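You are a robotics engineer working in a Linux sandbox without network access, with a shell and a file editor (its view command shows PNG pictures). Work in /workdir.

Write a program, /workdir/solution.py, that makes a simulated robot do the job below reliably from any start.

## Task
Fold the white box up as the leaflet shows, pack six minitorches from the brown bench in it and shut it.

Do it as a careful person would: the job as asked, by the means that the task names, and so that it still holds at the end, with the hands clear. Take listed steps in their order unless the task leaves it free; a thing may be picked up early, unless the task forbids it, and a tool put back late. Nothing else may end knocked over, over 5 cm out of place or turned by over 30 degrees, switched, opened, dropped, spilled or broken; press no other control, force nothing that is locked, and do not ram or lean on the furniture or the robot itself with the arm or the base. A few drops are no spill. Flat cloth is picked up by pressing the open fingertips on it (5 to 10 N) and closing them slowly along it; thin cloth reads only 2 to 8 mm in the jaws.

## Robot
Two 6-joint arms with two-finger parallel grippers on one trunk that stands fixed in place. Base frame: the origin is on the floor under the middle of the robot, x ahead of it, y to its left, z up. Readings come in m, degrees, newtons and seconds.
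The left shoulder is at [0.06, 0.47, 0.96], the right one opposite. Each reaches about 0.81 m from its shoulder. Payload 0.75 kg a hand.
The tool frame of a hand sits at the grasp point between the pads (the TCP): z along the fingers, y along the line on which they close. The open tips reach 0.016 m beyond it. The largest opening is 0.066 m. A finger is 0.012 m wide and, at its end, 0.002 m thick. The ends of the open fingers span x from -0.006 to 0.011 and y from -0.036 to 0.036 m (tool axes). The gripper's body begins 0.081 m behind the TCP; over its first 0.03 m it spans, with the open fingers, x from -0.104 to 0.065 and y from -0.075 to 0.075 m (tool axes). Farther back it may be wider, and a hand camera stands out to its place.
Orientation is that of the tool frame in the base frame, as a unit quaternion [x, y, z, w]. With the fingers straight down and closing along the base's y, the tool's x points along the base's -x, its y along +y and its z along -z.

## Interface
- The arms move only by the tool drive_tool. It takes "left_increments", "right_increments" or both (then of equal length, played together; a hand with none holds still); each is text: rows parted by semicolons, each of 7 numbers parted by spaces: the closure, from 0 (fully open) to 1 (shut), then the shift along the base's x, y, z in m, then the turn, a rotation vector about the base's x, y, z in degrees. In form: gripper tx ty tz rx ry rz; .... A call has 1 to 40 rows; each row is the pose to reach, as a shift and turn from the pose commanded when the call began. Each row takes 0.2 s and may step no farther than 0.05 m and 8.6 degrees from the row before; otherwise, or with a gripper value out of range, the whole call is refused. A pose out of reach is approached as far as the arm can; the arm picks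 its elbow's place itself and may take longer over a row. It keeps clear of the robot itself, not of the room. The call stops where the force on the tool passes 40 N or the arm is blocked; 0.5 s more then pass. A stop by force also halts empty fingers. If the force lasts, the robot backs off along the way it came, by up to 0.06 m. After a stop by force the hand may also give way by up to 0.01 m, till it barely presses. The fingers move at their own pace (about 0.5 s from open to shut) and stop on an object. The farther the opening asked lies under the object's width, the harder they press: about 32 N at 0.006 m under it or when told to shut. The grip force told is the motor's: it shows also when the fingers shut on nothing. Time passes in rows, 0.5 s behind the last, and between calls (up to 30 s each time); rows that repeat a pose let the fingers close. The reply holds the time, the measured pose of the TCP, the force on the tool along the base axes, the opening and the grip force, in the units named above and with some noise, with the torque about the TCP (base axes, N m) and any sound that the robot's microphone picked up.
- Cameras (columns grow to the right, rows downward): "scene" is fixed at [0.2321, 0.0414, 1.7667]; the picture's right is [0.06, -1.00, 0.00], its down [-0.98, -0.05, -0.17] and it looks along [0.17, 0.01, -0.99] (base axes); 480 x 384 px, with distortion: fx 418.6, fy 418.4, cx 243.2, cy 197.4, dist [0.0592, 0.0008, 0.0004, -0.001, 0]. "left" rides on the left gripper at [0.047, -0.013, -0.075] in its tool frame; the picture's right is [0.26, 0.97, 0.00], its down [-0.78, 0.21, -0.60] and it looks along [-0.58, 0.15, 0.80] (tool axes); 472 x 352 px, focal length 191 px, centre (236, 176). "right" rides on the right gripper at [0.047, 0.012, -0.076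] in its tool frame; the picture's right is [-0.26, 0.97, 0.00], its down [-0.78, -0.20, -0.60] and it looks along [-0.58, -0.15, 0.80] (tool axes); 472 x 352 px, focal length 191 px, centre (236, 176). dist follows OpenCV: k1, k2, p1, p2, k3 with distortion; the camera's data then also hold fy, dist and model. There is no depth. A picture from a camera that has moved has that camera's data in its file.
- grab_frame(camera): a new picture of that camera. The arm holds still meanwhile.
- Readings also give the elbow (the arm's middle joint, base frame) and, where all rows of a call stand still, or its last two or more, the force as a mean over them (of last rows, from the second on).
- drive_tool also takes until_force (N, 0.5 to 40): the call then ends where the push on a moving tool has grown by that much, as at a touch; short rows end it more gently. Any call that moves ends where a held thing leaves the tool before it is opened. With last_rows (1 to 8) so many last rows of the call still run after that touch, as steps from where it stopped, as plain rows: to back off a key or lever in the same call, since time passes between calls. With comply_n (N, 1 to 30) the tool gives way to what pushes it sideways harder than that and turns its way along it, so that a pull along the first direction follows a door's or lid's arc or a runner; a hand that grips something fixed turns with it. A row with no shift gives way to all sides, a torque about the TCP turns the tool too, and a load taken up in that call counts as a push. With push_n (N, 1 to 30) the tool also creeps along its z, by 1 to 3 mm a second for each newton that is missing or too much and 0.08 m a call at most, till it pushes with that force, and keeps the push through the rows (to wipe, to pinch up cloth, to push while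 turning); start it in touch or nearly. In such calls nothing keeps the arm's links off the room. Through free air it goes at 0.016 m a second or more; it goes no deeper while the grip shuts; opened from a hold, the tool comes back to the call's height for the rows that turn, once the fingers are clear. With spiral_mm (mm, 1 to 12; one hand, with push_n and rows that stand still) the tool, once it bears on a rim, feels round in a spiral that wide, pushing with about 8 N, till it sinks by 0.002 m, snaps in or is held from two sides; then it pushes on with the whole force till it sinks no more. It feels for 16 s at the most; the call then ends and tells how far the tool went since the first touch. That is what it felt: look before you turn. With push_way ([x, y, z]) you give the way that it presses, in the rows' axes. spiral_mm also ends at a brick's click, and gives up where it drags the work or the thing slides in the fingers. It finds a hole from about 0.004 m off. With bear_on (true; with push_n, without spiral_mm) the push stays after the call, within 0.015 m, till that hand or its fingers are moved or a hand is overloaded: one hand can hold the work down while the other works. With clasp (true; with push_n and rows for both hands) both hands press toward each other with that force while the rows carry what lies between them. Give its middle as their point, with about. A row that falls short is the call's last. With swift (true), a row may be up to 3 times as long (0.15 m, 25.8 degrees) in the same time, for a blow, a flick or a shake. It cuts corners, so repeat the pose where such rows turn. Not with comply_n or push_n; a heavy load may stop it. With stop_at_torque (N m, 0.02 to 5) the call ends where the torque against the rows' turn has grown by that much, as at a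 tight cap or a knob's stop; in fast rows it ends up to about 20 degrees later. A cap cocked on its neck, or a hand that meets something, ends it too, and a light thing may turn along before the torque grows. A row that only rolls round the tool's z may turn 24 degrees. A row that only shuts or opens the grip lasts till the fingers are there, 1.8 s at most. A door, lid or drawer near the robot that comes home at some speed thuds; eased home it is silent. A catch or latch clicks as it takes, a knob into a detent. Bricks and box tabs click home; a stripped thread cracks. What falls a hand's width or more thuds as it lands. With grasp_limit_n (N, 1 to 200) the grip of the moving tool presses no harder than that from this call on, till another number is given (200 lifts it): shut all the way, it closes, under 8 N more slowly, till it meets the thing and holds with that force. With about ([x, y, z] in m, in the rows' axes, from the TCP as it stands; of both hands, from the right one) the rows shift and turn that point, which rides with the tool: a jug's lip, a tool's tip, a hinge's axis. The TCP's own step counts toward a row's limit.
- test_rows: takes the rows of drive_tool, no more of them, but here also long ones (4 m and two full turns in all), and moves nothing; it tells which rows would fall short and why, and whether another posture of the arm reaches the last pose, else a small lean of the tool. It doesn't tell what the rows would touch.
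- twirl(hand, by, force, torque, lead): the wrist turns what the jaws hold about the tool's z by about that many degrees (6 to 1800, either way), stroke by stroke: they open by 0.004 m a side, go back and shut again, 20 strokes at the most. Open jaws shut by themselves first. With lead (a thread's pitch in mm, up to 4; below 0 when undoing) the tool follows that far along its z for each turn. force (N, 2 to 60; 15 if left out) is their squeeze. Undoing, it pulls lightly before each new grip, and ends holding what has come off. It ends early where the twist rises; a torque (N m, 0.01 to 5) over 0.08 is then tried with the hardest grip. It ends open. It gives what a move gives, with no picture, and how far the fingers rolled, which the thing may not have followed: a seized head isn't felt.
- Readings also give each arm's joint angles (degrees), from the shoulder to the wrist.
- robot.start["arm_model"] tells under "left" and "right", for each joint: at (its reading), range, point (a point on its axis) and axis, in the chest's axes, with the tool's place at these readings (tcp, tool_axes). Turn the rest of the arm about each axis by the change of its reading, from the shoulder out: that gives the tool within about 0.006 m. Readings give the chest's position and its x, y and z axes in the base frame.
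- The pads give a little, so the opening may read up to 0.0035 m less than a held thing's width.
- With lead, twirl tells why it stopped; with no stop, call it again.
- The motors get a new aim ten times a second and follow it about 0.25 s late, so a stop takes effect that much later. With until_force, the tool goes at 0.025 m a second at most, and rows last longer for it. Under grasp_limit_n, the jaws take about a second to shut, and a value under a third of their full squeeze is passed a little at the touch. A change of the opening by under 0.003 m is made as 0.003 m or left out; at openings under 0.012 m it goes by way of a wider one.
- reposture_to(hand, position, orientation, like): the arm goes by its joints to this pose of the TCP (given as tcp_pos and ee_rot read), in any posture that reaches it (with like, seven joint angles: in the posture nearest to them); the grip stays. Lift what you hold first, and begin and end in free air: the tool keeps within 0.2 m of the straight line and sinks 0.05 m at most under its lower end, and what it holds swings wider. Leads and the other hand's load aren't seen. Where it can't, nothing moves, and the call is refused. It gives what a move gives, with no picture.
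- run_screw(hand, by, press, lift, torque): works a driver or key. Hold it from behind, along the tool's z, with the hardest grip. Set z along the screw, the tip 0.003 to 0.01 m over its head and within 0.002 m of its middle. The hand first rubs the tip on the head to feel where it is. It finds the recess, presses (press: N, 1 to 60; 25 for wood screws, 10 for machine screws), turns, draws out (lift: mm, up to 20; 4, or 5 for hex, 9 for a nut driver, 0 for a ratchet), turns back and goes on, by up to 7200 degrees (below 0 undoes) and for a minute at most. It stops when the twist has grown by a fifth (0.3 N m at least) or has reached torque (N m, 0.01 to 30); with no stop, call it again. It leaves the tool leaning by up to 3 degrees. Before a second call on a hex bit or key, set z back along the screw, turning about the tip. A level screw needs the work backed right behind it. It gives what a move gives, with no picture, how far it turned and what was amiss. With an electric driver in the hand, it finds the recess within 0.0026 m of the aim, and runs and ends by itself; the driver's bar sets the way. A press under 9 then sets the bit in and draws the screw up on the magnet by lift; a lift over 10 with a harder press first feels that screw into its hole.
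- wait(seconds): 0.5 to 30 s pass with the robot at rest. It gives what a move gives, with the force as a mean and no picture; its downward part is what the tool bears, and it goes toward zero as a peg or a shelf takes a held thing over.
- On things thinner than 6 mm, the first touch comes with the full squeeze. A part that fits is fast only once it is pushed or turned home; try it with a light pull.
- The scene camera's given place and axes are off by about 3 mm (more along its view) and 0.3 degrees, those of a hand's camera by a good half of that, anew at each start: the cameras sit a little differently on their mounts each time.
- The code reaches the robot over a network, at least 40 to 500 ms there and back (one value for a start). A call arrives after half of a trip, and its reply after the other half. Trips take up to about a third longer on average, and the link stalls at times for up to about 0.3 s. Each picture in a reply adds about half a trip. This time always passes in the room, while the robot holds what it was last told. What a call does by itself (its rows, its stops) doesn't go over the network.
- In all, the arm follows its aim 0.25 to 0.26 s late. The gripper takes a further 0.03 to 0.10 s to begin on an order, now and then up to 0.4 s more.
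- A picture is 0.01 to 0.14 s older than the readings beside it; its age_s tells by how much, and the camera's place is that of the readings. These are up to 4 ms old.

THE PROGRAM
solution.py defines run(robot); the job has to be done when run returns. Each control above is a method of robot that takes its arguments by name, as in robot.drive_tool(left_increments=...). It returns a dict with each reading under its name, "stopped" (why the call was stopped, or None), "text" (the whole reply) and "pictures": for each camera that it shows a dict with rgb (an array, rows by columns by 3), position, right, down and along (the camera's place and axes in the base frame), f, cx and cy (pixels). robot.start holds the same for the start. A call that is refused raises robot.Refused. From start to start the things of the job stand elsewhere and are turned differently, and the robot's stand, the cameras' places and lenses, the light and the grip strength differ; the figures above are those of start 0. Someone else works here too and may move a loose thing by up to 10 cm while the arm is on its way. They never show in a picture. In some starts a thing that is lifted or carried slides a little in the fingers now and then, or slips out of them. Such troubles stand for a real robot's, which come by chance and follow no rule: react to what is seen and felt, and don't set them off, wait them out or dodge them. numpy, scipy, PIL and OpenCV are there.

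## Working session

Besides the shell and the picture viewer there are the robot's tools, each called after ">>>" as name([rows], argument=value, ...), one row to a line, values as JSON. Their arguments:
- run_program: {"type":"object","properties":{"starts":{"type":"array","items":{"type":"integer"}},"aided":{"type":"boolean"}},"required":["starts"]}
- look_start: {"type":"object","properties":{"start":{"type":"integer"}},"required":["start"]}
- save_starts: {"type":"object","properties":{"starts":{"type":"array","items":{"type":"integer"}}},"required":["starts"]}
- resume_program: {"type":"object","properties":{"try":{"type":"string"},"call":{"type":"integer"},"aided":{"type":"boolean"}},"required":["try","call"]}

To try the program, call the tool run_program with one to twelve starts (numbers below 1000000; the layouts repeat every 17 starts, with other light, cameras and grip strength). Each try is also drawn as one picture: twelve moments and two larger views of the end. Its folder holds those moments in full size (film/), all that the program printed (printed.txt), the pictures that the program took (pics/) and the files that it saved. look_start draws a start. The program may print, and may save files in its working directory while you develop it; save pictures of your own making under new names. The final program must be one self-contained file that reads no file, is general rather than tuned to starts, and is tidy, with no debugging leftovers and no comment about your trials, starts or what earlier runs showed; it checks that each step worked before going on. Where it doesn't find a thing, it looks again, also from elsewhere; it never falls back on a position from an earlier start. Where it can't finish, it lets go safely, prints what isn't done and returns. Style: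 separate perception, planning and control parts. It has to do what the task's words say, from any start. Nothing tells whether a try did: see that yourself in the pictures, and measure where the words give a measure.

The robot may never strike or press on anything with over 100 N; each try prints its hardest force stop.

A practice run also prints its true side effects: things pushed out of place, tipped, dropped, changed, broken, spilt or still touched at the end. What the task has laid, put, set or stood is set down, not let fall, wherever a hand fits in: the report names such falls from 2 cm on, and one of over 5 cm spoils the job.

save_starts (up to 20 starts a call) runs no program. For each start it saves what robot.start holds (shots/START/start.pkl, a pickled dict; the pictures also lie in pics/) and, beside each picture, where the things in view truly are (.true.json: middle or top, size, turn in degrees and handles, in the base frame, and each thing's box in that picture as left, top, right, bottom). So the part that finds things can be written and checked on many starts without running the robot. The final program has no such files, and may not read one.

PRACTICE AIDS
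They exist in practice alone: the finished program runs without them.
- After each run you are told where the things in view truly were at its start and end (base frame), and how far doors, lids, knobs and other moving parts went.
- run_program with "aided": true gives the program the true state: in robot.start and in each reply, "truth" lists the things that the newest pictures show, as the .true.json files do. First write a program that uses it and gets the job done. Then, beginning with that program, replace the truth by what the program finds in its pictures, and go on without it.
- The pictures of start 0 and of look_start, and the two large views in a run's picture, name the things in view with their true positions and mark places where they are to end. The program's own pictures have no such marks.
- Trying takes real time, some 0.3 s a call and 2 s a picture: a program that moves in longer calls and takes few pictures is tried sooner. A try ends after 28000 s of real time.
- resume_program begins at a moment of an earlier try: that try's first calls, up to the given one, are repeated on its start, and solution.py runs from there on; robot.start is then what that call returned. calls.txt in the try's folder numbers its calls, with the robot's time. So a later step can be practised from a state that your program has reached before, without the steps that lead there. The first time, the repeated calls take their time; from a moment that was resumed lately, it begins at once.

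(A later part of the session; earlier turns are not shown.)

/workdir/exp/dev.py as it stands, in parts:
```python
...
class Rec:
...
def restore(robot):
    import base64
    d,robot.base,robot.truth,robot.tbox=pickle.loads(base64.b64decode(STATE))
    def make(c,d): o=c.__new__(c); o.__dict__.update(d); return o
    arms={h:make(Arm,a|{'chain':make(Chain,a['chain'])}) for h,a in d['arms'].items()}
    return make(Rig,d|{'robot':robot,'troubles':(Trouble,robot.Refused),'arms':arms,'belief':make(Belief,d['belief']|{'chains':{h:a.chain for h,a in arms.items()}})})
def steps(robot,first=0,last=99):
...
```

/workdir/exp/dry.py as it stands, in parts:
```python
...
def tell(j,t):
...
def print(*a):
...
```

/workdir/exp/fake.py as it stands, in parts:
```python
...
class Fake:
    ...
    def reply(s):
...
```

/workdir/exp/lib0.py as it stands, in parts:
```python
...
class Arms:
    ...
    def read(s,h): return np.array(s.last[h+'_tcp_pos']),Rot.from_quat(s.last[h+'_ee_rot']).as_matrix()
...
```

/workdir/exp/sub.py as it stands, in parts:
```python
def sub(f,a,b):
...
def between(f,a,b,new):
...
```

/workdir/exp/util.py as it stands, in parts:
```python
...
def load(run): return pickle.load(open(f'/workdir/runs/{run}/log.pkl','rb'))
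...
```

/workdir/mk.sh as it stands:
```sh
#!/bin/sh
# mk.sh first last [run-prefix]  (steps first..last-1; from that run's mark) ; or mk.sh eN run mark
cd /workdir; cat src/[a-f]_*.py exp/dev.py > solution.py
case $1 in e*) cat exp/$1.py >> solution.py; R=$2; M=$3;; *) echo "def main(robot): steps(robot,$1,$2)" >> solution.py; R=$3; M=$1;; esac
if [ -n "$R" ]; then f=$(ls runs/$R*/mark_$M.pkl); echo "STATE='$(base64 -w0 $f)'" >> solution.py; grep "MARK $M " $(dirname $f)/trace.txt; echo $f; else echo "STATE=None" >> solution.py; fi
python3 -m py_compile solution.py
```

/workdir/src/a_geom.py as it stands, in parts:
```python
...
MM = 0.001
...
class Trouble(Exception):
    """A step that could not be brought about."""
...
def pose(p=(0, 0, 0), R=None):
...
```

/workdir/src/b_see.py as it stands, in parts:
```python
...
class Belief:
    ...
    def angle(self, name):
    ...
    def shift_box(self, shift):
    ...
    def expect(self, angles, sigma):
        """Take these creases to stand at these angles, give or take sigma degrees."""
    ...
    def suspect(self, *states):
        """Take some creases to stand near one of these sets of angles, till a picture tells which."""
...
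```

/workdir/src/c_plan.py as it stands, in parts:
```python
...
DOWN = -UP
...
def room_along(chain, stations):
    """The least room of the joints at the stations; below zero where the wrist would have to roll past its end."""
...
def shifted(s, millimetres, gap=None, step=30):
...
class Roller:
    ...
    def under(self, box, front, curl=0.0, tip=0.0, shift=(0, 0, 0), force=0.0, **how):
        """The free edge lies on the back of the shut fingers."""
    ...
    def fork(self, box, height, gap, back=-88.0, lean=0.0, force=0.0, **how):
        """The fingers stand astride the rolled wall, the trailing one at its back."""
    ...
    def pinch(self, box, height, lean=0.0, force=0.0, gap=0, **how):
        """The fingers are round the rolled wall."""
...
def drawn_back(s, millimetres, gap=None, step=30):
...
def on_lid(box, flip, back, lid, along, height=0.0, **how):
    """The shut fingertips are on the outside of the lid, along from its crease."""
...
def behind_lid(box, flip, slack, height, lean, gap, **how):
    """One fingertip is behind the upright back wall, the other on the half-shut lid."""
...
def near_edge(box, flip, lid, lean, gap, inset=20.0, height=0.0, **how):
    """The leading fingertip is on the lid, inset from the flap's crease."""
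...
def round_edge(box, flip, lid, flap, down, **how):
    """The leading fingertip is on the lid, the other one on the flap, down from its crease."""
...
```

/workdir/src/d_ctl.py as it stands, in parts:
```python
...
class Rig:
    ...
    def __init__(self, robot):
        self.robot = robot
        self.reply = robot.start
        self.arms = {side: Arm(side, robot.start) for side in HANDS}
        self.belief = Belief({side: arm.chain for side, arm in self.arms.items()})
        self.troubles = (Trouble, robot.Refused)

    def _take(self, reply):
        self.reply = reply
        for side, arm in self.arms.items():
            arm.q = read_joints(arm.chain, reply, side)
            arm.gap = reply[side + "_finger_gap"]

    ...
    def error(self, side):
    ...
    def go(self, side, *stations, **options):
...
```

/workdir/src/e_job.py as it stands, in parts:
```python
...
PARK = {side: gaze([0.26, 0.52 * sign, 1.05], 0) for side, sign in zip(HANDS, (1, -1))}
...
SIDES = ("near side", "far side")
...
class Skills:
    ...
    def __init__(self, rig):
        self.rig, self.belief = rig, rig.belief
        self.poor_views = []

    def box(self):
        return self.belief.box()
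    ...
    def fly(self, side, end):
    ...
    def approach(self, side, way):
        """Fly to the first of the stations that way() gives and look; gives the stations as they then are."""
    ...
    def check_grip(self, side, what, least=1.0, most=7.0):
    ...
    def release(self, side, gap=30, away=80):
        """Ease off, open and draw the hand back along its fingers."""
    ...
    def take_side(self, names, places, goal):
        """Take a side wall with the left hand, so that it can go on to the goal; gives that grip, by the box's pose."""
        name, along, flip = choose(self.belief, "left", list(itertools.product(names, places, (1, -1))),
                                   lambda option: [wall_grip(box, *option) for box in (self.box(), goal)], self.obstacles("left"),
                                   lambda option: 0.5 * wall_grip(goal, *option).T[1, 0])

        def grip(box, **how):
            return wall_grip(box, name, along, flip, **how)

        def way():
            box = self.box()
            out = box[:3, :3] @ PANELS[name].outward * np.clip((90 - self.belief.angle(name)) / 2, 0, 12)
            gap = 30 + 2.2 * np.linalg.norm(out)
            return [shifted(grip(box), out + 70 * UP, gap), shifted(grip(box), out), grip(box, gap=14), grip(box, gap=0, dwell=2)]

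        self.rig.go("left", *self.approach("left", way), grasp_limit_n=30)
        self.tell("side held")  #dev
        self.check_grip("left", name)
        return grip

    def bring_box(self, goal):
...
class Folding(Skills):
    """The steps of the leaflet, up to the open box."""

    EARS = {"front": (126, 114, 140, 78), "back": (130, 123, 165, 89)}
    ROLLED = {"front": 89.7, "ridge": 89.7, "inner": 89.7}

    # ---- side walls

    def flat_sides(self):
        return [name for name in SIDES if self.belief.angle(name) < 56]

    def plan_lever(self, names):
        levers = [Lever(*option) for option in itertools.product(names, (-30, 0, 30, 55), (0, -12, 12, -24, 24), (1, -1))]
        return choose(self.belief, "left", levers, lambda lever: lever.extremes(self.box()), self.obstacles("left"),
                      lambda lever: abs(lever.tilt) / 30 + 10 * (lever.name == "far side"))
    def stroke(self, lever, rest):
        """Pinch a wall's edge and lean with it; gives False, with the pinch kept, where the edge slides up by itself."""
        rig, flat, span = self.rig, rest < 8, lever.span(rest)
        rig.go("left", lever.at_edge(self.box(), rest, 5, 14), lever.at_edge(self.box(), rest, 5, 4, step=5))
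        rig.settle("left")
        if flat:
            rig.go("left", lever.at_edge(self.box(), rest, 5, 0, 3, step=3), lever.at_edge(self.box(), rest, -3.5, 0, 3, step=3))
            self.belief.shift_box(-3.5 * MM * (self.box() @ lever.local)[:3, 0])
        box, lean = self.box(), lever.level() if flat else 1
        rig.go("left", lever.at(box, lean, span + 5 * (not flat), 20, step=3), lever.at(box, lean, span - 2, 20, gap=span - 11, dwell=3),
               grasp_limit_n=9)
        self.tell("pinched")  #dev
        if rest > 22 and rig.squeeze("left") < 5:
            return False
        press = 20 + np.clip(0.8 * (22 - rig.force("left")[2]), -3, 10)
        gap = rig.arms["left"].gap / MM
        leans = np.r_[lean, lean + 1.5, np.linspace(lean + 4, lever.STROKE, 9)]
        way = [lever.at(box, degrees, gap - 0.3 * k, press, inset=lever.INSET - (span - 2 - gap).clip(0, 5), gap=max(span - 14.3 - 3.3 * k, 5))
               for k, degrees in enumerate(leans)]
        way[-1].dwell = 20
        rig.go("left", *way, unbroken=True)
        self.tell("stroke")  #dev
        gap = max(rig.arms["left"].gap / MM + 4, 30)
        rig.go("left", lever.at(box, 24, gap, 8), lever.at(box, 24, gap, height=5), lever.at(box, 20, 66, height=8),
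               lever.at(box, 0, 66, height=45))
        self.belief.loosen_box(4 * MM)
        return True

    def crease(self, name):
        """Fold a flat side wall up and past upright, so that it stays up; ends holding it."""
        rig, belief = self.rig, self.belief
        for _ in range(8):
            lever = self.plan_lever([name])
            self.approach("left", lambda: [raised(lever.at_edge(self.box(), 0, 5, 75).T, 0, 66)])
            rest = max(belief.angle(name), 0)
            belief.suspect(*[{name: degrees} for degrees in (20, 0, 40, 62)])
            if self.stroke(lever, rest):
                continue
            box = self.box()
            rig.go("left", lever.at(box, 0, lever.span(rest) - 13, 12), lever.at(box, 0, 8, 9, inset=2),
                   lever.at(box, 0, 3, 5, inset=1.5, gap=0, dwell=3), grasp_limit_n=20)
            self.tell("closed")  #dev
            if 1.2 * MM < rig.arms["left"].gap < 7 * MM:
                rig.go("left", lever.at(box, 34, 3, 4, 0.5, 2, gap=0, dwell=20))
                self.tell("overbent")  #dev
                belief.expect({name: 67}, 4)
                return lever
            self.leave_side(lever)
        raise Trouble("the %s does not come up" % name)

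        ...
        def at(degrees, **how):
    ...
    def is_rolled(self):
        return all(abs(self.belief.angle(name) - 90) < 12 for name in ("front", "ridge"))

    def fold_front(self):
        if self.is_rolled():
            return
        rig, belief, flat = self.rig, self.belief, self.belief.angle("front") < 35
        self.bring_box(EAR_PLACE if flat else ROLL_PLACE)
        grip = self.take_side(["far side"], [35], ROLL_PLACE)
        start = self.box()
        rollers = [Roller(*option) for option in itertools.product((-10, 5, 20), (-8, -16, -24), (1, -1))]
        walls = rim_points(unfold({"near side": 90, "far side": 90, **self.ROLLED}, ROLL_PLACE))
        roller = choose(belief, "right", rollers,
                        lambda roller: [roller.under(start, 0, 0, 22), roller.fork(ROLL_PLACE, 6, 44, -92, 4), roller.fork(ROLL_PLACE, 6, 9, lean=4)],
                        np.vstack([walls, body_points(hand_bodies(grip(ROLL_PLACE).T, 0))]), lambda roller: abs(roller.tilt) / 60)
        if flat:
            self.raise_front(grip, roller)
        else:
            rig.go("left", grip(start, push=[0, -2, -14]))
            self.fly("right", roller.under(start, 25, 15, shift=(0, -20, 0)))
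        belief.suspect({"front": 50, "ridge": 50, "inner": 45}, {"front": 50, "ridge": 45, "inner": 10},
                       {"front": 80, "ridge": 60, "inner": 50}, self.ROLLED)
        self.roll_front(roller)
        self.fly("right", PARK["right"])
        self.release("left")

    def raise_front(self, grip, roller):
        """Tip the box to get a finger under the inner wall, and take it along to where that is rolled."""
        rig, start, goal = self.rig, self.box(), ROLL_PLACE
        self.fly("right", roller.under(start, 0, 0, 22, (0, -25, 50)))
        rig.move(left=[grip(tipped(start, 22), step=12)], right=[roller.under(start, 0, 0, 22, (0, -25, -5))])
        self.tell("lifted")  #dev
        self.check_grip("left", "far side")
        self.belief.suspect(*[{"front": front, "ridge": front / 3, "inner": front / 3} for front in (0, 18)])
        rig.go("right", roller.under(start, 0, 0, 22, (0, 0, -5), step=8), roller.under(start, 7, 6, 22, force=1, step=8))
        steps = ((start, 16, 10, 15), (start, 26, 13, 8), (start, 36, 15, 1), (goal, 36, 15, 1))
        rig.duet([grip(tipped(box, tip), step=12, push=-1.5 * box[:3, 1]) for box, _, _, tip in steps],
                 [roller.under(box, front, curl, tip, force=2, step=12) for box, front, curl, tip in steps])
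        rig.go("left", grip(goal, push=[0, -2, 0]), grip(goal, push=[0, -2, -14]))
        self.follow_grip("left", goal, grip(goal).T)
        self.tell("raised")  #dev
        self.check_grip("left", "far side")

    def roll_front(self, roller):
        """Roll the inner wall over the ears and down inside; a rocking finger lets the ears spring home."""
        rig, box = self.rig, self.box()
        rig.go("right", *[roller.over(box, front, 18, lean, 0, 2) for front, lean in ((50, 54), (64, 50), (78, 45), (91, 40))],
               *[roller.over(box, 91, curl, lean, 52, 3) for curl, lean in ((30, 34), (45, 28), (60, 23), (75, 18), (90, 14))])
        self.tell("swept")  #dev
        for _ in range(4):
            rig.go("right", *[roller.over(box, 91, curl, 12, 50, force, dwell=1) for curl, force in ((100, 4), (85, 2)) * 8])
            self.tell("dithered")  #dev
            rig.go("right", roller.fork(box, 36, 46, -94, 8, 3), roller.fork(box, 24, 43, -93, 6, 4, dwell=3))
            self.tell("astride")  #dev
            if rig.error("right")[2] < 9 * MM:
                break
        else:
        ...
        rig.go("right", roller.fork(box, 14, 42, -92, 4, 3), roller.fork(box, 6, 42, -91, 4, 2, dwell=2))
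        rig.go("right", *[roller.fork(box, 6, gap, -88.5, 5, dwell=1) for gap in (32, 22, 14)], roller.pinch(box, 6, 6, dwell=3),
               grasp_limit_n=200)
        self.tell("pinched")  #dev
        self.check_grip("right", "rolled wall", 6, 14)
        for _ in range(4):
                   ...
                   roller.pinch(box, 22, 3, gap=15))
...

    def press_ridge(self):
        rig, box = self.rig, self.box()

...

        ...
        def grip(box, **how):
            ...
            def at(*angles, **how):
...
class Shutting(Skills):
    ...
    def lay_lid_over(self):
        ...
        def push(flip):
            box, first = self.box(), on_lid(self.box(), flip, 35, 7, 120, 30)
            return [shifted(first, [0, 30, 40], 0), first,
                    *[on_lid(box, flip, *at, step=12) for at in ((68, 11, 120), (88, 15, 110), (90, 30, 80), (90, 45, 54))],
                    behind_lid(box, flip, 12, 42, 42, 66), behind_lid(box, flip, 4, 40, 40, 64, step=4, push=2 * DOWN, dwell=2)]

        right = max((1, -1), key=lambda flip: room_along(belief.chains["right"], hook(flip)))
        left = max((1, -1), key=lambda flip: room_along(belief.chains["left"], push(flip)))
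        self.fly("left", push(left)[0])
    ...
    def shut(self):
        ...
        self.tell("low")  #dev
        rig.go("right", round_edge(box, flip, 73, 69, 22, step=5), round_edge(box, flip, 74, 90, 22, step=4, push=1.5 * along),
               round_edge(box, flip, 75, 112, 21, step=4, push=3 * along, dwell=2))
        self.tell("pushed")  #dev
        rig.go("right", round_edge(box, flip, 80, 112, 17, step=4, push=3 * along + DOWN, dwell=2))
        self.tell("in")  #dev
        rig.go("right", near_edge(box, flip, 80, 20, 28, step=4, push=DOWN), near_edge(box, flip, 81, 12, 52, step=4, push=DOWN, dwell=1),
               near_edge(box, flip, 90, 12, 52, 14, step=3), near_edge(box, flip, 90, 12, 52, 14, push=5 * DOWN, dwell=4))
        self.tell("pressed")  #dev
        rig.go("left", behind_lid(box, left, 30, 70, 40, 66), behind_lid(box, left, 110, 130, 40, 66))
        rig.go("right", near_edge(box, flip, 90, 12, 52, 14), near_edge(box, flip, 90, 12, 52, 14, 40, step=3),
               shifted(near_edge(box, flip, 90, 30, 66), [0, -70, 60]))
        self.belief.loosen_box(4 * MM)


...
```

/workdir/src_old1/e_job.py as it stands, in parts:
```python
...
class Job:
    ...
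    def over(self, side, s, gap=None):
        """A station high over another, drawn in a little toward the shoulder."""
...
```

```bash
cd /workdir && cat exp/sub.py && python3 - <<'E'
exec(open('exp/sub.py').read())
f='src/e_job.py'
sub(f,'''self.rig.go("left", *self.approach("left", way), grasp_limit_n=30)''','''self.rig.go("left", *self.approach("left", way), grasp_limit_n=200)''')
sub(f,'''lever.at(box, 0, 3, 5, inset=1.5, gap=0, dwell=3), grasp_limit_n=20)''','''lever.at(box, 0, 3, 5, inset=1.5, gap=0, dwell=3), grasp_limit_n=200)''')
sub(f,'''self.belief.angle("front") < 35''','''self.belief.angle("front") < 40''')
sub(f,'''        if flat:
            self.raise_front(grip, roller)
        else:
            rig.go("left", grip(start, push=[0, -2, -14]))
            self.fly("right", roller.under(start, 25, 15, shift=(0, -20, 0)))
        belief.suspect({"front": 50, "ridge": 50, "inner": 45}, {"front": 50, "ridge": 45, "inner": 10},
                       {"front": 80, "ridge": 60, "inner": 50}, self.ROLLED)
        self.roll_front(roller)
''','''        if flat:
            self.raise_front(grip, roller)
            sweep = [(50, 18, 54, 0, 2), (64, 18, 50, 0, 2), (78, 18, 45, 0, 2), (91, 18, 40, 0, 2),
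                     (91, 30, 34, 52, 3), (91, 45, 28, 52, 3), (91, 60, 23, 52, 3), (91, 75, 18, 52, 3), (91, 90, 14, 52, 3)]
        else:
            sweep = [(front, 88, 105 - front, 42, 2) for front in (40, 52, 65, 78, 91)]
            rig.go("left", grip(start, push=[0, -2, -14]))
            self.fly("right", drawn_back(roller.over(start, *sweep[0]), 40, 42))
        belief.suspect({"front": 50, "ridge": 54, "inner": 39}, {"front": 50, "ridge": 40, "inner": 8}, self.ROLLED)
        rig.go("right", *[roller.over(self.box(), *at) for at in sweep])
        self.tell("swept")  #dev
        self.roll_front(roller)
''')
sub(f,'''        rig.go("right", *[roller.over(box, front, 18, lean, 0, 2) for front, lean in ((50, 54), (64, 50), (78, 45), (91, 40))],
               *[roller.over(box, 91, curl, lean, 52, 3) for curl, lean in ((30, 34), (45, 28), (60, 23), (75, 18), (90, 14))])
        self.tell("swept")  #dev
''','')
sub(f,'''        rig.go("right", *[roller.fork(box, 6, gap, -88.5, 5, dwell=1) for gap in (32, 22, 14)], roller.pinch(box, 6, 6, dwell=3),
               grasp_limit_n=200)
        self.tell("pinched")  #dev
''','''        rig.go("right", *[roller.fork(box, 6, gap, -88.5, 3, dwell=1) for gap in (32, 22, 14)], roller.pinch(box, 6, 3, dwell=3),
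               grasp_limit_n=200)
        self.tell("pinched")  #dev
        for _ in range(5):
            if rig.arms["right"].gap < 10.5 * MM:
                break
            rig.go("right", roller.pinch(box, 6, 14, dwell=2))
            self.tell("rocked")  #dev
            rig.go("right", roller.pinch(box, 6, 2, dwell=2))
            self.tell("rocked back")  #dev
''')
sub(f,'''            box, first = self.box(), on_lid(self.box(), flip, 35, 7, 120, 30)
            return [shifted(first, [0, 30, 40], 0), first,
                    *[on_lid(box, flip, *at, step=12) for at in ((68, 11, 120), (88, 15, 110), (90, 30, 80), (90, 45, 54))],
                    behind_lid(box, flip, 12, 42, 42, 66), behind_lid(box, flip, 4, 40, 40, 64, step=4, push=2 * DOWN, dwell=2)]
''','''            box = self.box()
            if belief.angle("lid") < 20:
                way = [on_lid(box, flip, 35, 7, 120, 30),
                       *[on_lid(box, flip, *at, step=12) for at in ((68, 11, 120), (88, 15, 110), (90, 30, 80), (90, 45, 54))],
                       behind_lid(box, flip, 16, 44, 42, 66)]
            else:
                way = [behind_lid(box, flip, 60, 34, 42, 0), behind_lid(box, flip, 5, 36, 42, 0, step=8),
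                       behind_lid(box, flip, 5, 40, 42, 64)]
            return [shifted(way[0], [0, 30, 40], 0), *way, behind_lid(box, flip, 4, 40, 40, 64, step=4, push=2 * DOWN, dwell=2)]
''')
sub(f,'''        rig.go("right", round_edge(box, flip, 73, 69, 22, step=5), round_edge(box, flip, 74, 90, 22, step=4, push=1.5 * along),
               round_edge(box, flip, 75, 112, 21, step=4, push=3 * along, dwell=2))
        self.tell("pushed")  #dev
        rig.go("right", round_edge(box, flip, 80, 112, 17, step=4, push=3 * along + DOWN, dwell=2))
        self.tell("in")  #dev
''','''        rig.go("right", round_edge(box, flip, 73, 69, 22, step=5), round_edge(box, flip, 74, 90, 22, step=4, push=1.5 * along))
        for beyond in (6, 12, 18):
            there = box @ pose([0, beyond * MM, 0])
            rig.go("right", round_edge(there, flip, 74, 112, 21, step=4, push=3 * along, dwell=2))
            self.tell("pushed")  #dev
            rig.go("right", round_edge(there, flip, 80, 112, 17, step=4, push=3 * along + DOWN, dwell=2))
            self.tell("in")  #dev
            if rig.error("right")[2] < 5.5 * MM:
                break
        else:
            raise Trouble("the flap does not go in")
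''')
E
./mk.sh 7 8 061_start5
```

```text
def sub(f,a,b):
    f='/workdir/src/'+f if not f.startswith(('/','exp')) else f
    s=open(f).read(); assert s.count(a)==1,(f,a[:60],s.count(a)); open(f,'w').write(s.replace(a,b))
def between(f,a,b,new):
    f='/workdir/src/'+f; s=open(f).read(); i=s.index(a); j=s.index(b,i); open(f,'w').write(s[:i]+new+s[j:])
MARK 7 134
runs/061_start5/mark_7.pklTraceback (most recent call last):
  File "<stdin>", line 3, in <module>
  File "<string>", line 3, in sub
FileNotFoundError: [Errno 2] No such file or directory: '/workdir/src/src/e_job.py'
```

```bash
cd /workdir && python3 - <<'E'
exec(open('exp/sub.py').read())
f='e_job.py'
sub(f,'''way), grasp_limit_n=30)''','''way), grasp_limit_n=200)''')
sub(f,'''gap=0, dwell=3), grasp_limit_n=20)''','''gap=0, dwell=3), grasp_limit_n=200)''')
sub(f,'''self.belief.angle("front") < 35''','''self.belief.angle("front") < 40''')
between(f,'''        if flat:
            self.raise_front(grip, roller)''','''        self.roll_front(roller)
''','''        if flat:
            self.raise_front(grip, roller)
            sweep = [(50, 18, 54, 0, 2), (64, 18, 50, 0, 2), (78, 18, 45, 0, 2), (91, 18, 40, 0, 2),
                     (91, 30, 34, 52, 3), (91, 45, 28, 52, 3), (91, 60, 23, 52, 3), (91, 75, 18, 52, 3), (91, 90, 14, 52, 3)]
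        else:
            sweep = [(front, 88, 105 - front, 42, 2) for front in (40, 52, 65, 78, 91)]
            rig.go("left", grip(start, push=[0, -2, -14]))
            self.fly("right", drawn_back(roller.over(start, *sweep[0]), 40, 42))
        belief.suspect({"front": 50, "ridge": 54, "inner": 39}, {"front": 50, "ridge": 40, "inner": 8}, self.ROLLED)
        rig.go("right", *[roller.over(self.box(), *at) for at in sweep])
        self.tell("swept")  #dev
''')
between(f,'''        rig.go("right", *[roller.over(box, front, 18, lean, 0, 2) for front, lean''','''        for _ in range(4):
            rig.go("right", *[roller.over(box, 91, curl, 12''','')
between(f,'''        rig.go("right", *[roller.fork(box, 6, gap, -88.5, 5, dwell=1)''','''        self.check_grip("right", "rolled wall", 6, 14)''','''        rig.go("right", *[roller.fork(box, 6, gap, -88.5, 3, dwell=1) for gap in (32, 22, 14)], roller.pinch(box, 6, 3, dwell=3),
               grasp_limit_n=200)
        self.tell("pinched")  #dev
        for _ in range(5):
            if rig.arms["right"].gap < 10.5 * MM:
                break
            rig.go("right", roller.pinch(box, 6, 14, dwell=2))
            self.tell("rocked")  #dev
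            rig.go("right", roller.pinch(box, 6, 2, dwell=2))
            self.tell("rocked back")  #dev
''')
between(f,'''            box, first = self.box(), on_lid(self.box(), flip, 35, 7, 120, 30)''','''
        right = max((1, -1), key=lambda flip: room_along(belief.chains["right"], hook''','''            box = self.box()
            if belief.angle("lid") < 20:
                way = [on_lid(box, flip, 35, 7, 120, 30),
                       *[on_lid(box, flip, *at, step=12) for at in ((68, 11, 120), (88, 15, 110), (90, 30, 80), (90, 45, 54))],
                       behind_lid(box, flip, 16, 44, 42, 66)]
            else:
                way = [behind_lid(box, flip, 60, 34, 42, 0), behind_lid(box, flip, 5, 36, 42, 0, step=8),
                       behind_lid(box, flip, 5, 40, 42, 64)]
            return [shifted(way[0], [0, 30, 40], 0), *way, behind_lid(box, flip, 4, 40, 40, 64, step=4, push=2 * DOWN, dwell=2)]
''')
between(f,'''        rig.go("right", round_edge(box, flip, 73, 69, 22, step=5)''','''        rig.go("right", near_edge(box, flip, 80, 20, 28''','''        rig.go("right", round_edge(box, flip, 73, 69, 22, step=5), round_edge(box, flip, 74, 90, 22, step=4, push=1.5 * along))
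        for beyond in (6, 12, 18):
            there = box @ pose([0, beyond * MM, 0])
            rig.go("right", round_edge(there, flip, 74, 112, 21, step=4, push=3 * along, dwell=2))
            self.tell("pushed")  #dev
            rig.go("right", round_edge(there, flip, 80, 112, 17, step=4, push=3 * along + DOWN, dwell=2))
            self.tell("in")  #dev
            if rig.error("right")[2] < 5.5 * MM:
                break
        else:
            raise Trouble("the flap does not go in")
''')
E
./mk.sh 7 8 061_start5; cat out.sh
```

```text
MARK 7 134
runs/061_start5/mark_7.pkl
#!/bin/sh
# out.sh [run prefix]: traces of the newest run (or of that one)
n=${1:-$(ls -d /workdir/runs/*/ | tail -1 | xargs basename | cut -c1-3)}
for d in /workdir/runs/$n*/; do echo "== $(basename $d)"; cat $d/trace.txt; done
```

>>> resume_program(try="061_start5", call=134, aided=true)

```text
start 5: the program ran to its end; ended at 781 s after 126 calls; force stops 0; side effects: none; picture: runs/062_start5/film.png
truly, at the start (base frame, m): white box middle [0.492, 0.245, 0.741], turned -20.0 degrees; minitorch middle [0.541, 0.003, 0.749], turned 2.0 degrees; white box inside top [0.493, 0.246, 0.743], turned -20.0 degrees; minitorch middle [0.641, -0.084, 0.749], turned 27.0 degrees; minitorch middle [0.382, -0.16, 0.749], turned 14.0 degrees; minitorch middle [0.535, -0.083, 0.749], turned 31.0 degrees; minitorch middle [0.493, -0.17, 0.749], turned -2.0 degrees; minitorch middle [0.373, -0.078, 0.749], turned -11.0 degrees; white box left front ear middle [0.336, 0.182, 0.741], turned to -0.0 degrees (shut 90.0, open 0.0); white box inner wall middle [0.436, 0.09, 0.741], turned to -0.0 degrees (shut 90.0, open 0.0); white box wall top middle [0.445, 0.115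, 0.741], turned to -0.0 degrees (shut 90.0, open 0.0); white box front wall middle [0.454, 0.141, 0.741], turned to -0.0 degrees (shut 90.0, open 0.0); white box left side middle [0.374, 0.288, 0.741], turned to 0.0 degrees (shut 90.0, open 0.0)
truly, at the end (base frame, m): white box middle [0.332, 0.114, 0.741], turned -1.0 degrees; minitorch middle [0.541, 0.003, 0.749], turned 2.0 degrees; white box inside top [0.332, 0.115, 0.743], turned -1.0 degrees; minitorch middle [0.641, -0.084, 0.749], turned 27.0 degrees; minitorch middle [0.382, -0.16, 0.749], turned 14.0 degrees; minitorch middle [0.535, -0.083, 0.749], turned 31.0 degrees; minitorch middle [0.493, -0.17, 0.749], turned -2.0 degrees; minitorch middle [0.373, -0.078, 0.749], turned -11.0 degrees; white box left back ear middle [0.258, 0.197, 0.766], turned to 91.0 degrees (shut 90.0, open 0.0); white box left side middle [0.23, 0.115, 0.766], turned to 89.2 degrees (shut 90.0, open 0.0); white box right back ear middle [0.407, 0.195, 0.766], turned to 91.9 degrees (shut 90.0, open 0.0); white box back wall middle [0.333, 0.224, 0.742], turned to 0.0 degrees (shut 90.0, open 0.0); white box wall top middle [0.331, 0.03, 0.79], turned to 89.4 degrees (shut 90.0, open 0.0); white box right side middle [0.434, 0.113, 0.766], turned to 89.5 degrees (shut 90.0, open 0.0); white box inner wall middle [0.331, 0.034, 0.766], turned to 89.7 degrees (shut 90.0, open 0.0); white box lid middle [0.334, 0.33, 0.742], turned to -0.1 degrees (shut 90.0, open 0.0)
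truly, parts that move: white box left front ear turns from 90 (shut) to 0 (open) degrees: -0 at the start, -0 to 139.3 on the way, 89.6 at the end; white box inner wall turns from 90 (shut) to 0 (open) degrees: -0 at the start, -0 to 109.5 on the way, 89.7 at the end; white box wall top turns from 90 (shut) to 0 (open) degrees: -0 at the start, -0.2 to 96.9 on the way, 89.4 at the end; white box front wall turns from 90 (shut) to 0 (open) degrees: -0 at the start, -1.1 to 91.5 on the way, 89.4 at the end; white box left side turns from 90 (shut) to 0 (open) degrees: 0 at the start, 0 to 116.7 on the way, 89.2 at the end; white box left back ear turns from 90 (shut) to 0 (open) degrees: 0 at the start, 0 to 160.7 on the way, 91 at the end; white box left lid wing turns from 90 (shut) to 0 (open) degrees: 0 at the start, 0 to 0.1 on the way, 0.1 at the end; white box lid turns from 90 (shut) to 0 (open) degrees: 0 at the start, -0.1 to 0.1 on the way, -0.1 at the end
Not yet done: fold up the front wall and roll it.
Not yet done: fold up the front wall and roll it.
Not yet done: fold up the front wall and roll it.
Not yet done: fold up the front wall and roll it.
TROUBLE it did not work in 4 tries
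```

```bash
cd /workdir && ./out.sh | cut -c1-190 | head -50
```

```text
== 062_start5
MARK 7 134
STEP 7 fold up the front wall and roll it 378s
  see#136 left ok 0.98 x1  d(-1 1 0) NS66 NFE78 NBE89/92 FS73/73 FFE77/78 FBE93/92
#137 387s side held l[102  35  15] e[0 0 1] g2.2/17 F0 | 387 230 742 y0 t0 NBE92 FFE78 FS90 FBE92
#139 394s lifted l[81 34 88] e[-1 -1 -1] g2.2/16 F-3 r[  21 -205   23] e[-1  0  0] g0.0/16 F6 | 380 229 776 y0 t23 NFE77 FFE78 FS88 FBE92
#142 402s raised l[101  35  14] e[4 2 0] g2.3/17 F16 r[  29 -155   58] e[0 0 2] g0.0/16 F-9 | 340 122 743 y-1 t1 NFE77 inner7 ridge8 front36 FFE87 FS91 FBE92
#143 409s swept l[101  35  14] e[3 2 0] g2.3/17 F18 r[-15 -70  50] e[-10   2   5] g51.1/0 F11 | 339 124 741 y-2 t0 NFE131 inner13 ridge69 front92 FFE113 FS90 FBE92
#145 420s dithered l[100  35  14] e[3 2 0] g2.3/17 F17 r[-11 -71  51] e[-6  1  0] g49.1/0 F-4 | 339 124 741 y-2 t0 NFE89 inner7 ridge84 front84 FFE89 FS90 FBE92
#146 422s astride l[100  35  14] e[3 2 0] g2.3/16 F17 r[-10 -70  28] e[-5  2  0] g43.7/2 F6 | 339 124 741 y-2 t0 NFE90 inner33 ridge95 front88 NS90 FFE90 FS91 FBE92
#148 428s pinched l[99 33 14] e[1 0 0] g2.2/17 F17 r[ -7 -77  11] e[-2  6  4] g23.2/18 F-1 | 338 120 742 y-1 t0 NFE90 inner64 ridge95 front89 NS90 FFE90 FS90 FBE92
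#149 429s rocked l[98 33 14] e[1 0 0] g2.2/16 F16 r[ -7 -82  11] e[-2  2  4] g16.9/21 F0 | 338 119 742 y-1 t0 NFE90 inner91 ridge78 front89 FFE90 FS90 FBE92
#150 431s rocked back l[98 33 14] e[1 0 0] g2.2/16 F18 r[ -7 -82  12] e[-2  2  5] g16.2/21 F7 | 338 119 741 y-1 t0 NFE90 inner91 ridge78 front89 NS88 FFE90 FS90 FBE92
#151 433s rocked l[98 33 14] e[1 0 0] g2.2/16 F17 r[ -7 -83  12] e[-2  1  6] g13.7/21 F0 | 338 119 741 y-1 t0 NFE90 inner105 ridge70 front89 FFE90 FS90 FBE92
#152 435s rocked back l[98 33 14] e[1 0 0] g2.2/16 F17 r[ -7 -84  12] e[-1  0  4] g11.7/17 F8 | 338 119 741 y-1 t0 NFE90 inner105 ridge70 front90 NS88 FFE90 FS90 FBE92
#153 437s rocked l[98 33 14] e[1 0 0] g2.2/16 F17 r[ -7 -83  12] e[-2  1  5] g14.0/20 F-1 | 338 119 742 y-1 t0 NFE90 inner105 ridge69 front89 FFE90 FS90 FBE92
#154 439s rocked back l[98 33 14] e[1 0 0] g2.2/17 F17 r[ -6 -84  11] e[-1 -1  4] g11.5/16 F8 | 338 119 741 y0 t0 NFE90 inner105 ridge70 front90 FFE90 FS90 FBE92
#155 441s rocked l[98 33 14] e[1 0 0] g2.2/17 F17 r[ -7 -83  12] e[-2  0  5] g14.0/21 F0 | 338 119 741 y0 t0 NFE90 inner105 ridge69 front89 FFE90 FS90 FBE92
#156 443s rocked back l[98 33 14] e[1 0 0] g2.2/16 F17 r[ -6 -85  11] e[-1 -1  4] g11.2/15 F8 | 338 118 741 y0 t0 NFE90 inner106 ridge70 front90 FFE90 FS90 FBE92
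#157 445s rocked l[98 33 14] e[1 0 0] g2.2/16 F18 r[ -7 -83  11] e[-2  0  5] g14.0/20 F0 | 338 119 741 y0 t0 NFE90 inner105 ridge69 front89 FFE90 FS90 FBE92
#158 447s rocked back l[98 33 13] e[ 1  0 -1] g2.2/16 F17 r[ -6 -85  11] e[-1 -1  3] g11.3/16 F7 | 338 118 741 y0 t0 NFE90 inner106 ridge70 front90 FFE90 FS90 FBE92
#160 454s slid l[98 33 13] e[ 1  0 -1] g2.2/16 F18 r[ -6 -86   4] e[-1 -2 -5] g10.6/13 F22 | 337 118 741 y0 t0 NFE90 inner108 ridge70 front90 NS88 FFE90 FS90 FBE92
#162 462s slid l[98 33 13] e[ 0  0 -1] g2.2/17 F17 r[ -6 -84   4] e[-1 -1 -5] g12.8/12 F22 | 337 118 741 y0 t0 NFE90 inner105 ridge70 front90 NS88 FFE90 FS90 FBE92
#164 469s slid l[97 33 13] e[ 0  0 -1] g2.2/17 F16 r[ -8 -85   4] e[-2 -1 -5] g12.2/12 F22 | 336 118 741 y0 t0 NFE90 inner106 ridge70 front90 NS88 FFE90 FS90 FBE92
#166 476s slid l[97 33 13] e[-1  0 -1] g2.2/16 F16 r[ -8 -85   4] e[-3 -1 -5] g13.3/12 F22 | 336 118 741 y0 t0 NFE90 inner105 ridge70 front90 NS88 FFE90 FS90 FBE92
   #172 SAYS ['heard: click, click']
  see#176 left ok 0.98 x15  d(0 3 -0) front88 ridge55/88 inner39/91 NS87/89 NFE90/90 NBE89/92 FS90/90 FFE90 FBE93/92
Not yet done: fold up the front wall and roll it.
  see#178 left ok 0.99 x1  d(-0 2 -0) front88/89 ridge55/88 inner39/91 NS88 NFE90 NBE89/92 FS90/90 FFE90/90 FBE93/92
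#179 513s side held l[100  35  14] e[-2  0  0] g2.0/21 F4 | 334 119 741 y0 t0 inner91 ridge88 front89 NBE92 FFE90 FS90 FBE92
#182 524s swept l[100  34  14] e[-1 -1  0] g2.0/21 F21 r[ -8 -70  43] e[-3 -2 -5] g41.0/0 F1 | 334 118 742 y0 t0 NFE90 inner91 ridge88 front89 NS89 FFE90 FS90 FBE92
#184 535s dithered l[100  34  14] e[-1 -1  0] g2.0/20 F20 r[ -6 -75  45] e[-1 -3 -5] g50.6/0 F-6 | 334 118 742 y0 t0 NFE90 inner91 ridge88 front89 FFE90 FS90 FBE92
#185 537s astride l[100  34  14] e[-1 -1  0] g2.0/21 F20 r[ -7 -77  20] e[-2 -5 -8] g43.6/0 F3 | 334 118 742 y0 t0 NFE90 inner91 ridge88 front89 NS89 FFE90 FS90 FBE92
#187 542s pinched l[101  35  14] e[-1  0  0] g2.0/21 F20 r[ -5 -82   8] e[1 1 1] g8.8/21 F-2 | 335 120 742 y-1 t0 NFE90 inner93 ridge88 front90 FFE90 FS90 FBE92
#189 549s slid l[100  33  13] e[-1 -2  0] g2.0/21 F18 r[ -7 -86   5] e[-2 -2 -5] g9.2/12 F22 | 334 117 741 y-1 t0 NFE90 inner92 ridge89 front90 NS89 FFE90 FS90 FBE92
#191 556s slid l[100  33  13] e[-2 -2  0] g2.0/21 F19 r[ -7 -86   4] e[-2 -3 -5] g9.0/11 F23 | 334 117 741 y0 t0 NFE90 inner92 ridge89 front90 NS89 FFE90 FS90 FBE92
#193 562s slid l[100  32  13] e[-2 -3  0] g2.0/21 F19 r[ -6 -86   4] e[-1 -3 -5] g9.2/12 F23 | 334 116 741 y0 t0 NFE90 inner91 ridge89 front90 NS89 FFE90 FS90 FBE92
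#195 569s slid l[100  32  13] e[-2 -3 -1] g2.0/21 F18 r[ -7 -86   4] e[-2 -3 -5] g9.2/12 F23 | 334 116 741 y0 t0 NFE90 inner92 ridge89 front90 NS89 FFE90 FS90 FBE92
  see#205 left ok 0.97 x14  d(-0 2 -0) front88 ridge55/88 inner39/91 NS87/89 NFE90/90 NBE89/91 FS90/90 FFE90 FBE93/92
Not yet done: fold up the front wall and roll it.
  see#207 left ok 0.97 x3  d(-2 2 -1) front87/89 ridge55/88 inner39/91 NS88 NFE90 NBE89/91 FS90/90 FFE90/90 FBE93/92
#208 606s side held l[101  35  15] e[0 0 1] g2.0/21 F5 | 333 117 741 y-1 t0 inner91 ridge88 front89 NBE91 FFE90 FS90 FBE92
#211 617s swept l[102  35  15] e[0 0 1] g2.0/22 F20 r[ -9 -70  43] e[-4 -2 -5] g41.0/0 F2 | 333 117 742 y-1 t0 NFE90 inner91 ridge88 front89 NS89 FFE90 FS90 FBE92
#213 628s dithered l[101  34  15] e[ 0 -1  1] g2.0/21 F19 r[ -6 -74  47] e[-1 -3 -4] g49.9/0 F-6 | 333 117 742 y-1 t0 NFE90 inner91 ridge88 front89 NS89 FFE90 FS90 FBE92
#214 630s astride l[101  34  15] e[ 0 -1  1] g2.0/21 F19 r[ -7 -77  20] e[-2 -5 -8] g42.8/0 F2 | 333 117 742 y-1 t0 NFE90 inner91 ridge88 front89 NS89 FFE90 FS90 FBE92
#216 635s pinched l[102  35  15] e[0 0 1] g2.0/21 F19 r[ -6 -83   7] e[-1  1  0] g8.6/21 F-1 | 333 118 742 y-1 t0 NFE90 inner92 ridge88 front90 NS89 FFE90 FS90 FBE92
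#218 642s slid l[101  33  14] e[ 0 -2  1] g2.0/21 F19 r[ -7 -85   5] e[-2 -2 -5] g9.2/12 F24 | 333 116 741 y-1 t0 NFE90 inner92 ridge89 front90 NS89 FFE90 FS90 FBE92
#220 648s slid l[101  33  14] e[-1 -2  0] g2.0/21 F18 r[ -6 -87   4] e[-1 -3 -5] g9.2/12 F24 | 332 115 741 y0 t0 NFE90 inner92 ridge89 front90 NS89 FFE90 FS90 FBE92
#222 655s slid l[100  32  14] e[-1 -3  0] g2.0/21 F18 r[ -7 -87   4] e[-2 -4 -5] g9.2/11 F23 | 332 115 741 y0 t0 NFE90 inner91 ridge89 front90 NS89 FFE90 FS90 FBE92
#224 662s slid l[100  32  14] e[-1 -3  0] g2.0/21 F18 r[ -7 -87   5] e[-2 -3 -5] g9.0/12 F23 | 332 115 741 y-1 t0 NFE90 inner91 ridge89 front90 NS89 FFE90 FS90 FBE92
```

```bash
cd /workdir && cat > exp/calls.py <<'E'
import pickle,sys,glob,numpy as np
run,a,b=sys.argv[1],int(sys.argv[2]),int(sys.argv[3])
d=glob.glob('runs/%s*/'%run)[0]
L=pickle.load(open(d+'log.pkl','rb'))
t=open(d+'trace.txt').readline().split(); n=int(t[2]) if t[0]=='MARK' and t[1]!='0' else 0
for l in L:
    if l[0] in('note','start'): continue
    n+=1
    if a<=n<=b:
        r=l[2]; k=l[1]
        s=' '.join('%s %.0f'%(x['name'][10:],x['now']) for x in r.get('truth',[]) if 'now' in x and any(w in x['name'] for w in sys.argv[4:] or ['']))
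        print(n,l[0][:5],[(h[0],k[h+'_increments'].count(';')+1) for h in('left','right') if h+'_increments' in k],*['%s g%.1f/%.0f F%s'%(h[0],r[h+'_finger_gap']*1000,r[h+'_grasp_force'],np.round(r[h+'_wrist_force']).astype(int)) for h in('left','right') if h+'_finger_gap' in r],s,'CLICK'*('click' in r['text']))
E
python3 exp/calls.py 062 158 174 inner top 'front wall'
```

```text
158 drive [('r', 5)] l g2.2/16 F[ 2  0 17] r g11.3/16 F[ -9 -19   7] inner wall 106 front wall 90 wall top 70 
159 drive [('r', 11)] l g2.2/16 F[ 2  0 17] r g15.5/0 F[ 7 19 -6] wall top 70 inner wall 107 front wall 90 
160 drive [('r', 13)] l g2.2/16 F[ 2  0 18] r g10.6/13 F[ -6 -12  22] front wall 90 inner wall 108 wall top 70 
161 drive [('r', 11)] l g2.2/16 F[ 2  1 17] r g16.0/2 F[ 2  6 -6] inner wall 99 front wall 89 wall top 69 
162 drive [('r', 13)] l g2.2/17 F[ 2  0 17] r g12.8/12 F[ -4 -11  22] front wall 90 inner wall 105 wall top 70 
163 drive [('r', 11)] l g2.3/17 F[ 2  0 17] r g14.8/2 F[ 8 19 -8] inner wall 100 front wall 89 wall top 72 
164 drive [('r', 13)] l g2.2/17 F[ 3  0 16] r g12.2/12 F[ -4 -11  22] front wall 90 inner wall 106 wall top 70 
165 drive [('r', 11)] l g2.2/17 F[ 3  1 17] r g15.8/2 F[ 6 20 -8] inner wall 99 front wall 89 wall top 71 
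166 drive [('r', 13)] l g2.2/16 F[ 3  0 16] r g13.3/12 F[ -4 -11  22] front wall 90 inner wall 105 wall top 70 
167 drive [('r', 4)] l g2.2/17 F[ 1  0 18] r g8.6/12 F[ 1  4 -6] front wall 90 inner wall 110 wall top 70 
168 drive [('r', 7)] l g2.2/17 F[ 2 -1 16] r g29.5/0 F[ 6 14 -4] wall top 74 inner wall 105 front wall 90 
169 drive [('r', 18)] l g2.2/17 F[ 2  0 16] r g0.0/1 F[-2 -5  3] wall top 75 inner wall 104 front wall 90 
170 drive [('r', 1)] l g2.2/16 F[ 2  1 16] r g0.0/0 F[ -5 -12   2] wall top 75 inner wall 104 front wall 90 
171 drive [('r', 1)] l g2.2/16 F[ 2  0 17] r g0.0/1 F[-1 -2 -6] wall top 76 inner wall 103 front wall 90 
172 drive [('r', 19)] l g2.2/16 F[ 2  1 18] r g0.0/0 F[ 0  0 -5] wall top 88 inner wall 91 front wall 89 CLICK
173 drive [('r', 27)] l g2.2/16 F[ 2  0 16] r g64.1/0 F[7 0 4] inner wall 91 wall top 88 front wall 89 
174 drive [('l', 9)] l g30.1/0 F[ 1 -1 -5] r g64.1/0 F[6 0 3] wall top 88 inner wall 91 front wall 89 
```

```bash
cd /workdir && python3 - <<'E'
exec(open('exp/sub.py').read())
f='e_job.py'
between(f,'''        for _ in range(5):
            if rig.arms["right"].gap < 10.5 * MM:''','''    def press_ridge''','''        for _ in range(5):
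            if rig.arms["right"].gap < 12.5 * MM:
                break
            rig.go("right", roller.pinch(box, 6, 14, dwell=2), roller.pinch(box, 6, 2, dwell=2))
            self.tell("rocked")  #dev
        self.check_grip("right", "rolled wall", 6, 15)
        self.release("left")
        rig.go("right", roller.pinch(box, 6, 0, 12, dwell=1), roller.pinch(box, 6, dwell=2))
        self.tell("home")  #dev
        self.belief.shift_box(box[:3, 1] * np.clip(rig.error("right") @ box[:3, 1], -4 * MM, 4 * MM))
        self.release("right", 30, 70)
        self.tell("let go")  #dev
        self.press_ridge()
        self.tell("pressed")  #dev

''')
sub(f,'''        self.fly("right", PARK["right"])
        self.release("left")

    def raise_front''','''
    def raise_front''')
sub(f,'''        return all(abs(self.belief.angle(name) - 90) < 12 for name in ("front", "ridge"))
''','''        return self.belief.angle("front") > 80 and (self.rig.clicks > 0 or self.rolls > 1)
''')
sub(f,'''        self.poor_views = []
''','''        self.poor_views = []
        self.rolls = 0
''')
sub(f,'''        self.tell("pressed")  #dev

    def press_ridge''','''        self.tell("pressed")  #dev
        self.rolls += 1
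        self.belief.expect({name: 89.7 for name in (*SIDES, "near front ear", "far front ear")}, 5)
        self.belief.suspect(self.ROLLED, self.CURLED)

    def press_ridge''')
sub(f,'''belief.suspect({"front": 50, "ridge": 54, "inner": 39}, {"front": 50''','''belief.suspect(self.CURLED, {"front": 50''')
sub(f,'''"inner": 89.7}
''','''"inner": 89.7}
    CURLED = {"front": 50, "ridge": 54, "inner": 39}
''')
f='d_ctl.py'
sub(f,'''        self.reply = reply
''','''        self.reply = reply
        self.clicks += reply["text"].count("click")
''')
sub(f,'''        self.reply = robot.start
''','''        self.reply = robot.start
        self.clicks = 0
''')
sub('exp/dev.py',"return make(Rig,d|{","return make(Rig,{'clicks':0}|d|{")
E
./mk.sh 7 8 061_start5; python3 - <<'E'
import pickle
L=pickle.load(open('/workdir/runs/062_start5/log.pkl','rb'))
print([l[2]['text'][:1500] for l in L if l[0] not in('note',) and 'click' in l[2].get('text','')][0].split('truth')[0])
E
```

```text
MARK 7 134
runs/061_start5/mark_7.pkl
time_s: 491.9
left_tcp_pos: [0.4377, 0.155, 0.7692]
left_ee_rot: [-0.69, 0.724, -0.002, 0.004]
left_wrist_force: [2.0, 1.1, 17.7]
left_wrist_torque: [-0.06, 0.0, -0.04]
left_finger_gap: 0.0022
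left_grasp_force: 16.1
left_joint angles: [40.0, 42.2, 0.0, 83.0, -0.5, 54.5, 127.6]
left_elbow: [0.248, 0.3118, 1.142]
right_tcp_pos: [0.3371, 0.0392, 0.8375]
right_ee_rot: [-0.681, 0.715, -0.118, 0.108]
right_wrist_force: [-0.4, -0.2, -5.2]
right_wrist_torque: [0.09, -0.1, -0.07]
right_finger_gap: 0.0
right_grasp_force: 0.0
right_joint angles: [67.4, 49.9, 0.0, 55.7, -18.7, 69.5, -13.9]
right_elbow: [0.1629, -0.223, 1.1081]
right joints allow a turn about the tool's z of: [190.0, -160.0]
chest position: [-0.0003, -0.0001, 0.9601]
chest axes: [[1.0, 0.0, 0.0002], [0.0, 1.0, 0.0001], [-0.0002, -0.0001, 1.0]]
heard: click, click
```

>>> resume_program(try="061_start5", call=134, aided=true)

```text
start 5: the program ran to its end; ended at 466 s after 27 calls; force stops 0; side effects: none; picture: runs/063_start5/film.png
truly, at the start (base frame, m): white box middle [0.492, 0.245, 0.741], turned -20.0 degrees; minitorch middle [0.541, 0.003, 0.749], turned 2.0 degrees; white box inside top [0.493, 0.246, 0.743], turned -20.0 degrees; minitorch middle [0.641, -0.084, 0.749], turned 27.0 degrees; minitorch middle [0.382, -0.16, 0.749], turned 14.0 degrees; minitorch middle [0.535, -0.083, 0.749], turned 31.0 degrees; minitorch middle [0.493, -0.17, 0.749], turned -2.0 degrees; minitorch middle [0.373, -0.078, 0.749], turned -11.0 degrees; white box left front ear middle [0.336, 0.182, 0.741], turned to -0.0 degrees (shut 90.0, open 0.0); white box inner wall middle [0.436, 0.09, 0.741], turned to -0.0 degrees (shut 90.0, open 0.0); white box wall top middle [0.445, 0.115, 0.741], turned to -0.0 degrees (shut 90.0, open 0.0); white box front wall middle [0.454, 0.141, 0.741], turned to -0.0 degrees (shut 90.0, open 0.0); white box left side middle [0.374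, 0.288, 0.741], turned to 0.0 degrees (shut 90.0, open 0.0)
truly, at the end (base frame, m): white box middle [0.338, 0.119, 0.742], turned 0.0 degrees; minitorch middle [0.541, 0.003, 0.749], turned 2.0 degrees; white box inside top [0.338, 0.121, 0.743], turned 0.0 degrees; minitorch middle [0.641, -0.084, 0.749], turned 27.0 degrees; minitorch middle [0.382, -0.16, 0.749], turned 14.0 degrees; minitorch middle [0.535, -0.083, 0.749], turned 31.0 degrees; minitorch middle [0.493, -0.17, 0.749], turned -2.0 degrees; minitorch middle [0.373, -0.078, 0.749], turned -11.0 degrees; white box lid flap middle [0.339, 0.437, 0.742], turned to 0.0 degrees (shut 90.0, open 0.0); white box left lid wing middle [0.223, 0.339, 0.742], turned to 0.1 degrees (shut 90.0, open 0.0); white box lid middle [0.339, 0.336, 0.741], turned to 0.0 degrees (shut 90.0, open 0.0); white box right lid wing middle [0.454, 0.339, 0.742], turned to 0.4 degrees (shut 90.0, open 0.0); white box left back ear middle [0.264, 0.202, 0.766], turned to 91.7 degrees (shut 90.0, open 0.0); white box back wall middle [0.338, 0.23, 0.742], turned to -0.0 degrees (shut 90.0, open 0.0)
truly, parts that move: white box left front ear turns from 90 (shut) to 0 (open) degrees: -0 at the start, -0 to 77.5 on the way, 77.5 at the end; white box inner wall turns from 90 (shut) to 0 (open) degrees: -0 at the start, -0 to 108.9 on the way, 90.1 at the end; white box wall top turns from 90 (shut) to 0 (open) degrees: -0 at the start, -0.2 to 97 on the way, 89 at the end; white box front wall turns from 90 (shut) to 0 (open) degrees: -0 at the start, -0 to 91.6 on the way, 89.4 at the end; white box left side turns from 90 (shut) to 0 (open) degrees: 0 at the start, 0 to 90 on the way, 89.2 at the end; white box left back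 ear turns from 90 (shut) to 0 (open) degrees: 92 at the start, 91.7 to 92 on the way, 91.7 at the end; white box right front ear turns from 90 (shut) to 0 (open) degrees: 78.2 at the start, 78.1 to 115 on the way, 89.6 at the end; white box right back ear turns from 90 (shut) to 0 (open) degrees: 92.5 at the start, 92.3 to 92.5 on the way, 92.3 at the end
The end
```

```bash
cd /workdir && ./out.sh | cut -c1-190 | sed -n '8,30p'; ./mk.sh 7 8 061_start2
```

```text
#143 409s swept l[101  35  14] e[3 1 0] g2.3/16 F16 r[-14 -70  50] e[-9  2  4] g50.8/0 F10 | 338 122 741 y-2 t0 inner12 ridge70 front92 NS80 NBE92 FFE115 FS90 FBE92
#145 420s dithered l[100  35  14] e[2 1 0] g2.3/16 F17 r[ -9 -71  50] e[-4  1  0] g49.3/0 F-4 | 338 122 741 y-2 t0 inner7 ridge85 front84 NS88 NBE92 FFE89 FS90 FBE92
#146 422s astride l[100  35  14] e[2 1 0] g2.3/15 F19 r[ -8 -69  29] e[-3  2  2] g43.7/1 F7 | 338 122 741 y-2 t0 inner35 ridge90 front87 NS90 NBE92 FFE89 FS90 FBE92
#148 427s pinched l[99 33 13] e[ 0 -1  0] g2.2/16 F16 r[ -7 -78  11] e[-1  6  3] g23.0/17 F-2 | 337 117 743 y-1 t1 inner68 ridge93 front89 NS90 NBE92 FFE90 FS90 FBE92
#149 430s rocked l[98 33 13] e[ 0 -1 -1] g2.2/16 F17 r[ -6 -83  10] e[-1  1  3] g14.6/18 F4 | 337 117 741 y0 t0 inner98 ridge74 front89 NS88 NBE92 FFE90 FS90 FBE92
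#150 432s rocked l[98 33 13] e[ 0 -1 -1] g2.2/16 F16 r[ -6 -85  10] e[-1 -1  3] g10.4/16 F7 | 337 116 741 y0 t0 inner108 ridge70 front90 NS88 NBE92 FFE90 FS90 FBE92
#152 437s home l[98 34 95] e[0 0 1] g30.2/0 F-5 r[ -5 -82  11] e[0 1 4] g8.5/21 F-1 | 338 120 743 y0 t0 inner105 ridge76 front90 NS89 NBE92 FFE90 FS89 FBE92
#153 440s let go l[99 33 95] e[1 0 2] g30.2/0 F-4 r[-23 -85  76] e[1 0 1] g29.9/0 F-4 | 338 119 742 y0 t0 inner103 ridge76 front90 NS88 NBE92 FFE90 FS88 FBE92
   #157 SAYS ['heard: click, click']
#157 451s pressed l[100  33  98] e[ 2 -1  4] g30.2/0 F-4 r[ -2 -82  80] e[-2  1  0] g0.0/16 F-5 | 338 119 742 y0 t0 inner90 ridge89 front89 NS89 NBE92 FFE90 FS89 FBE92
  see#160 left ok 0.97 x0 [0.97, 0.96] d(-2 2 -0) front89/89 ridge90/89 inner90/90 NS88/89 NFE90 NBE89/92 FS89/89 FFE90 FBE93/92
MARK end 160
The end
MARK 7 125
runs/061_start2/mark_7.pkl
```

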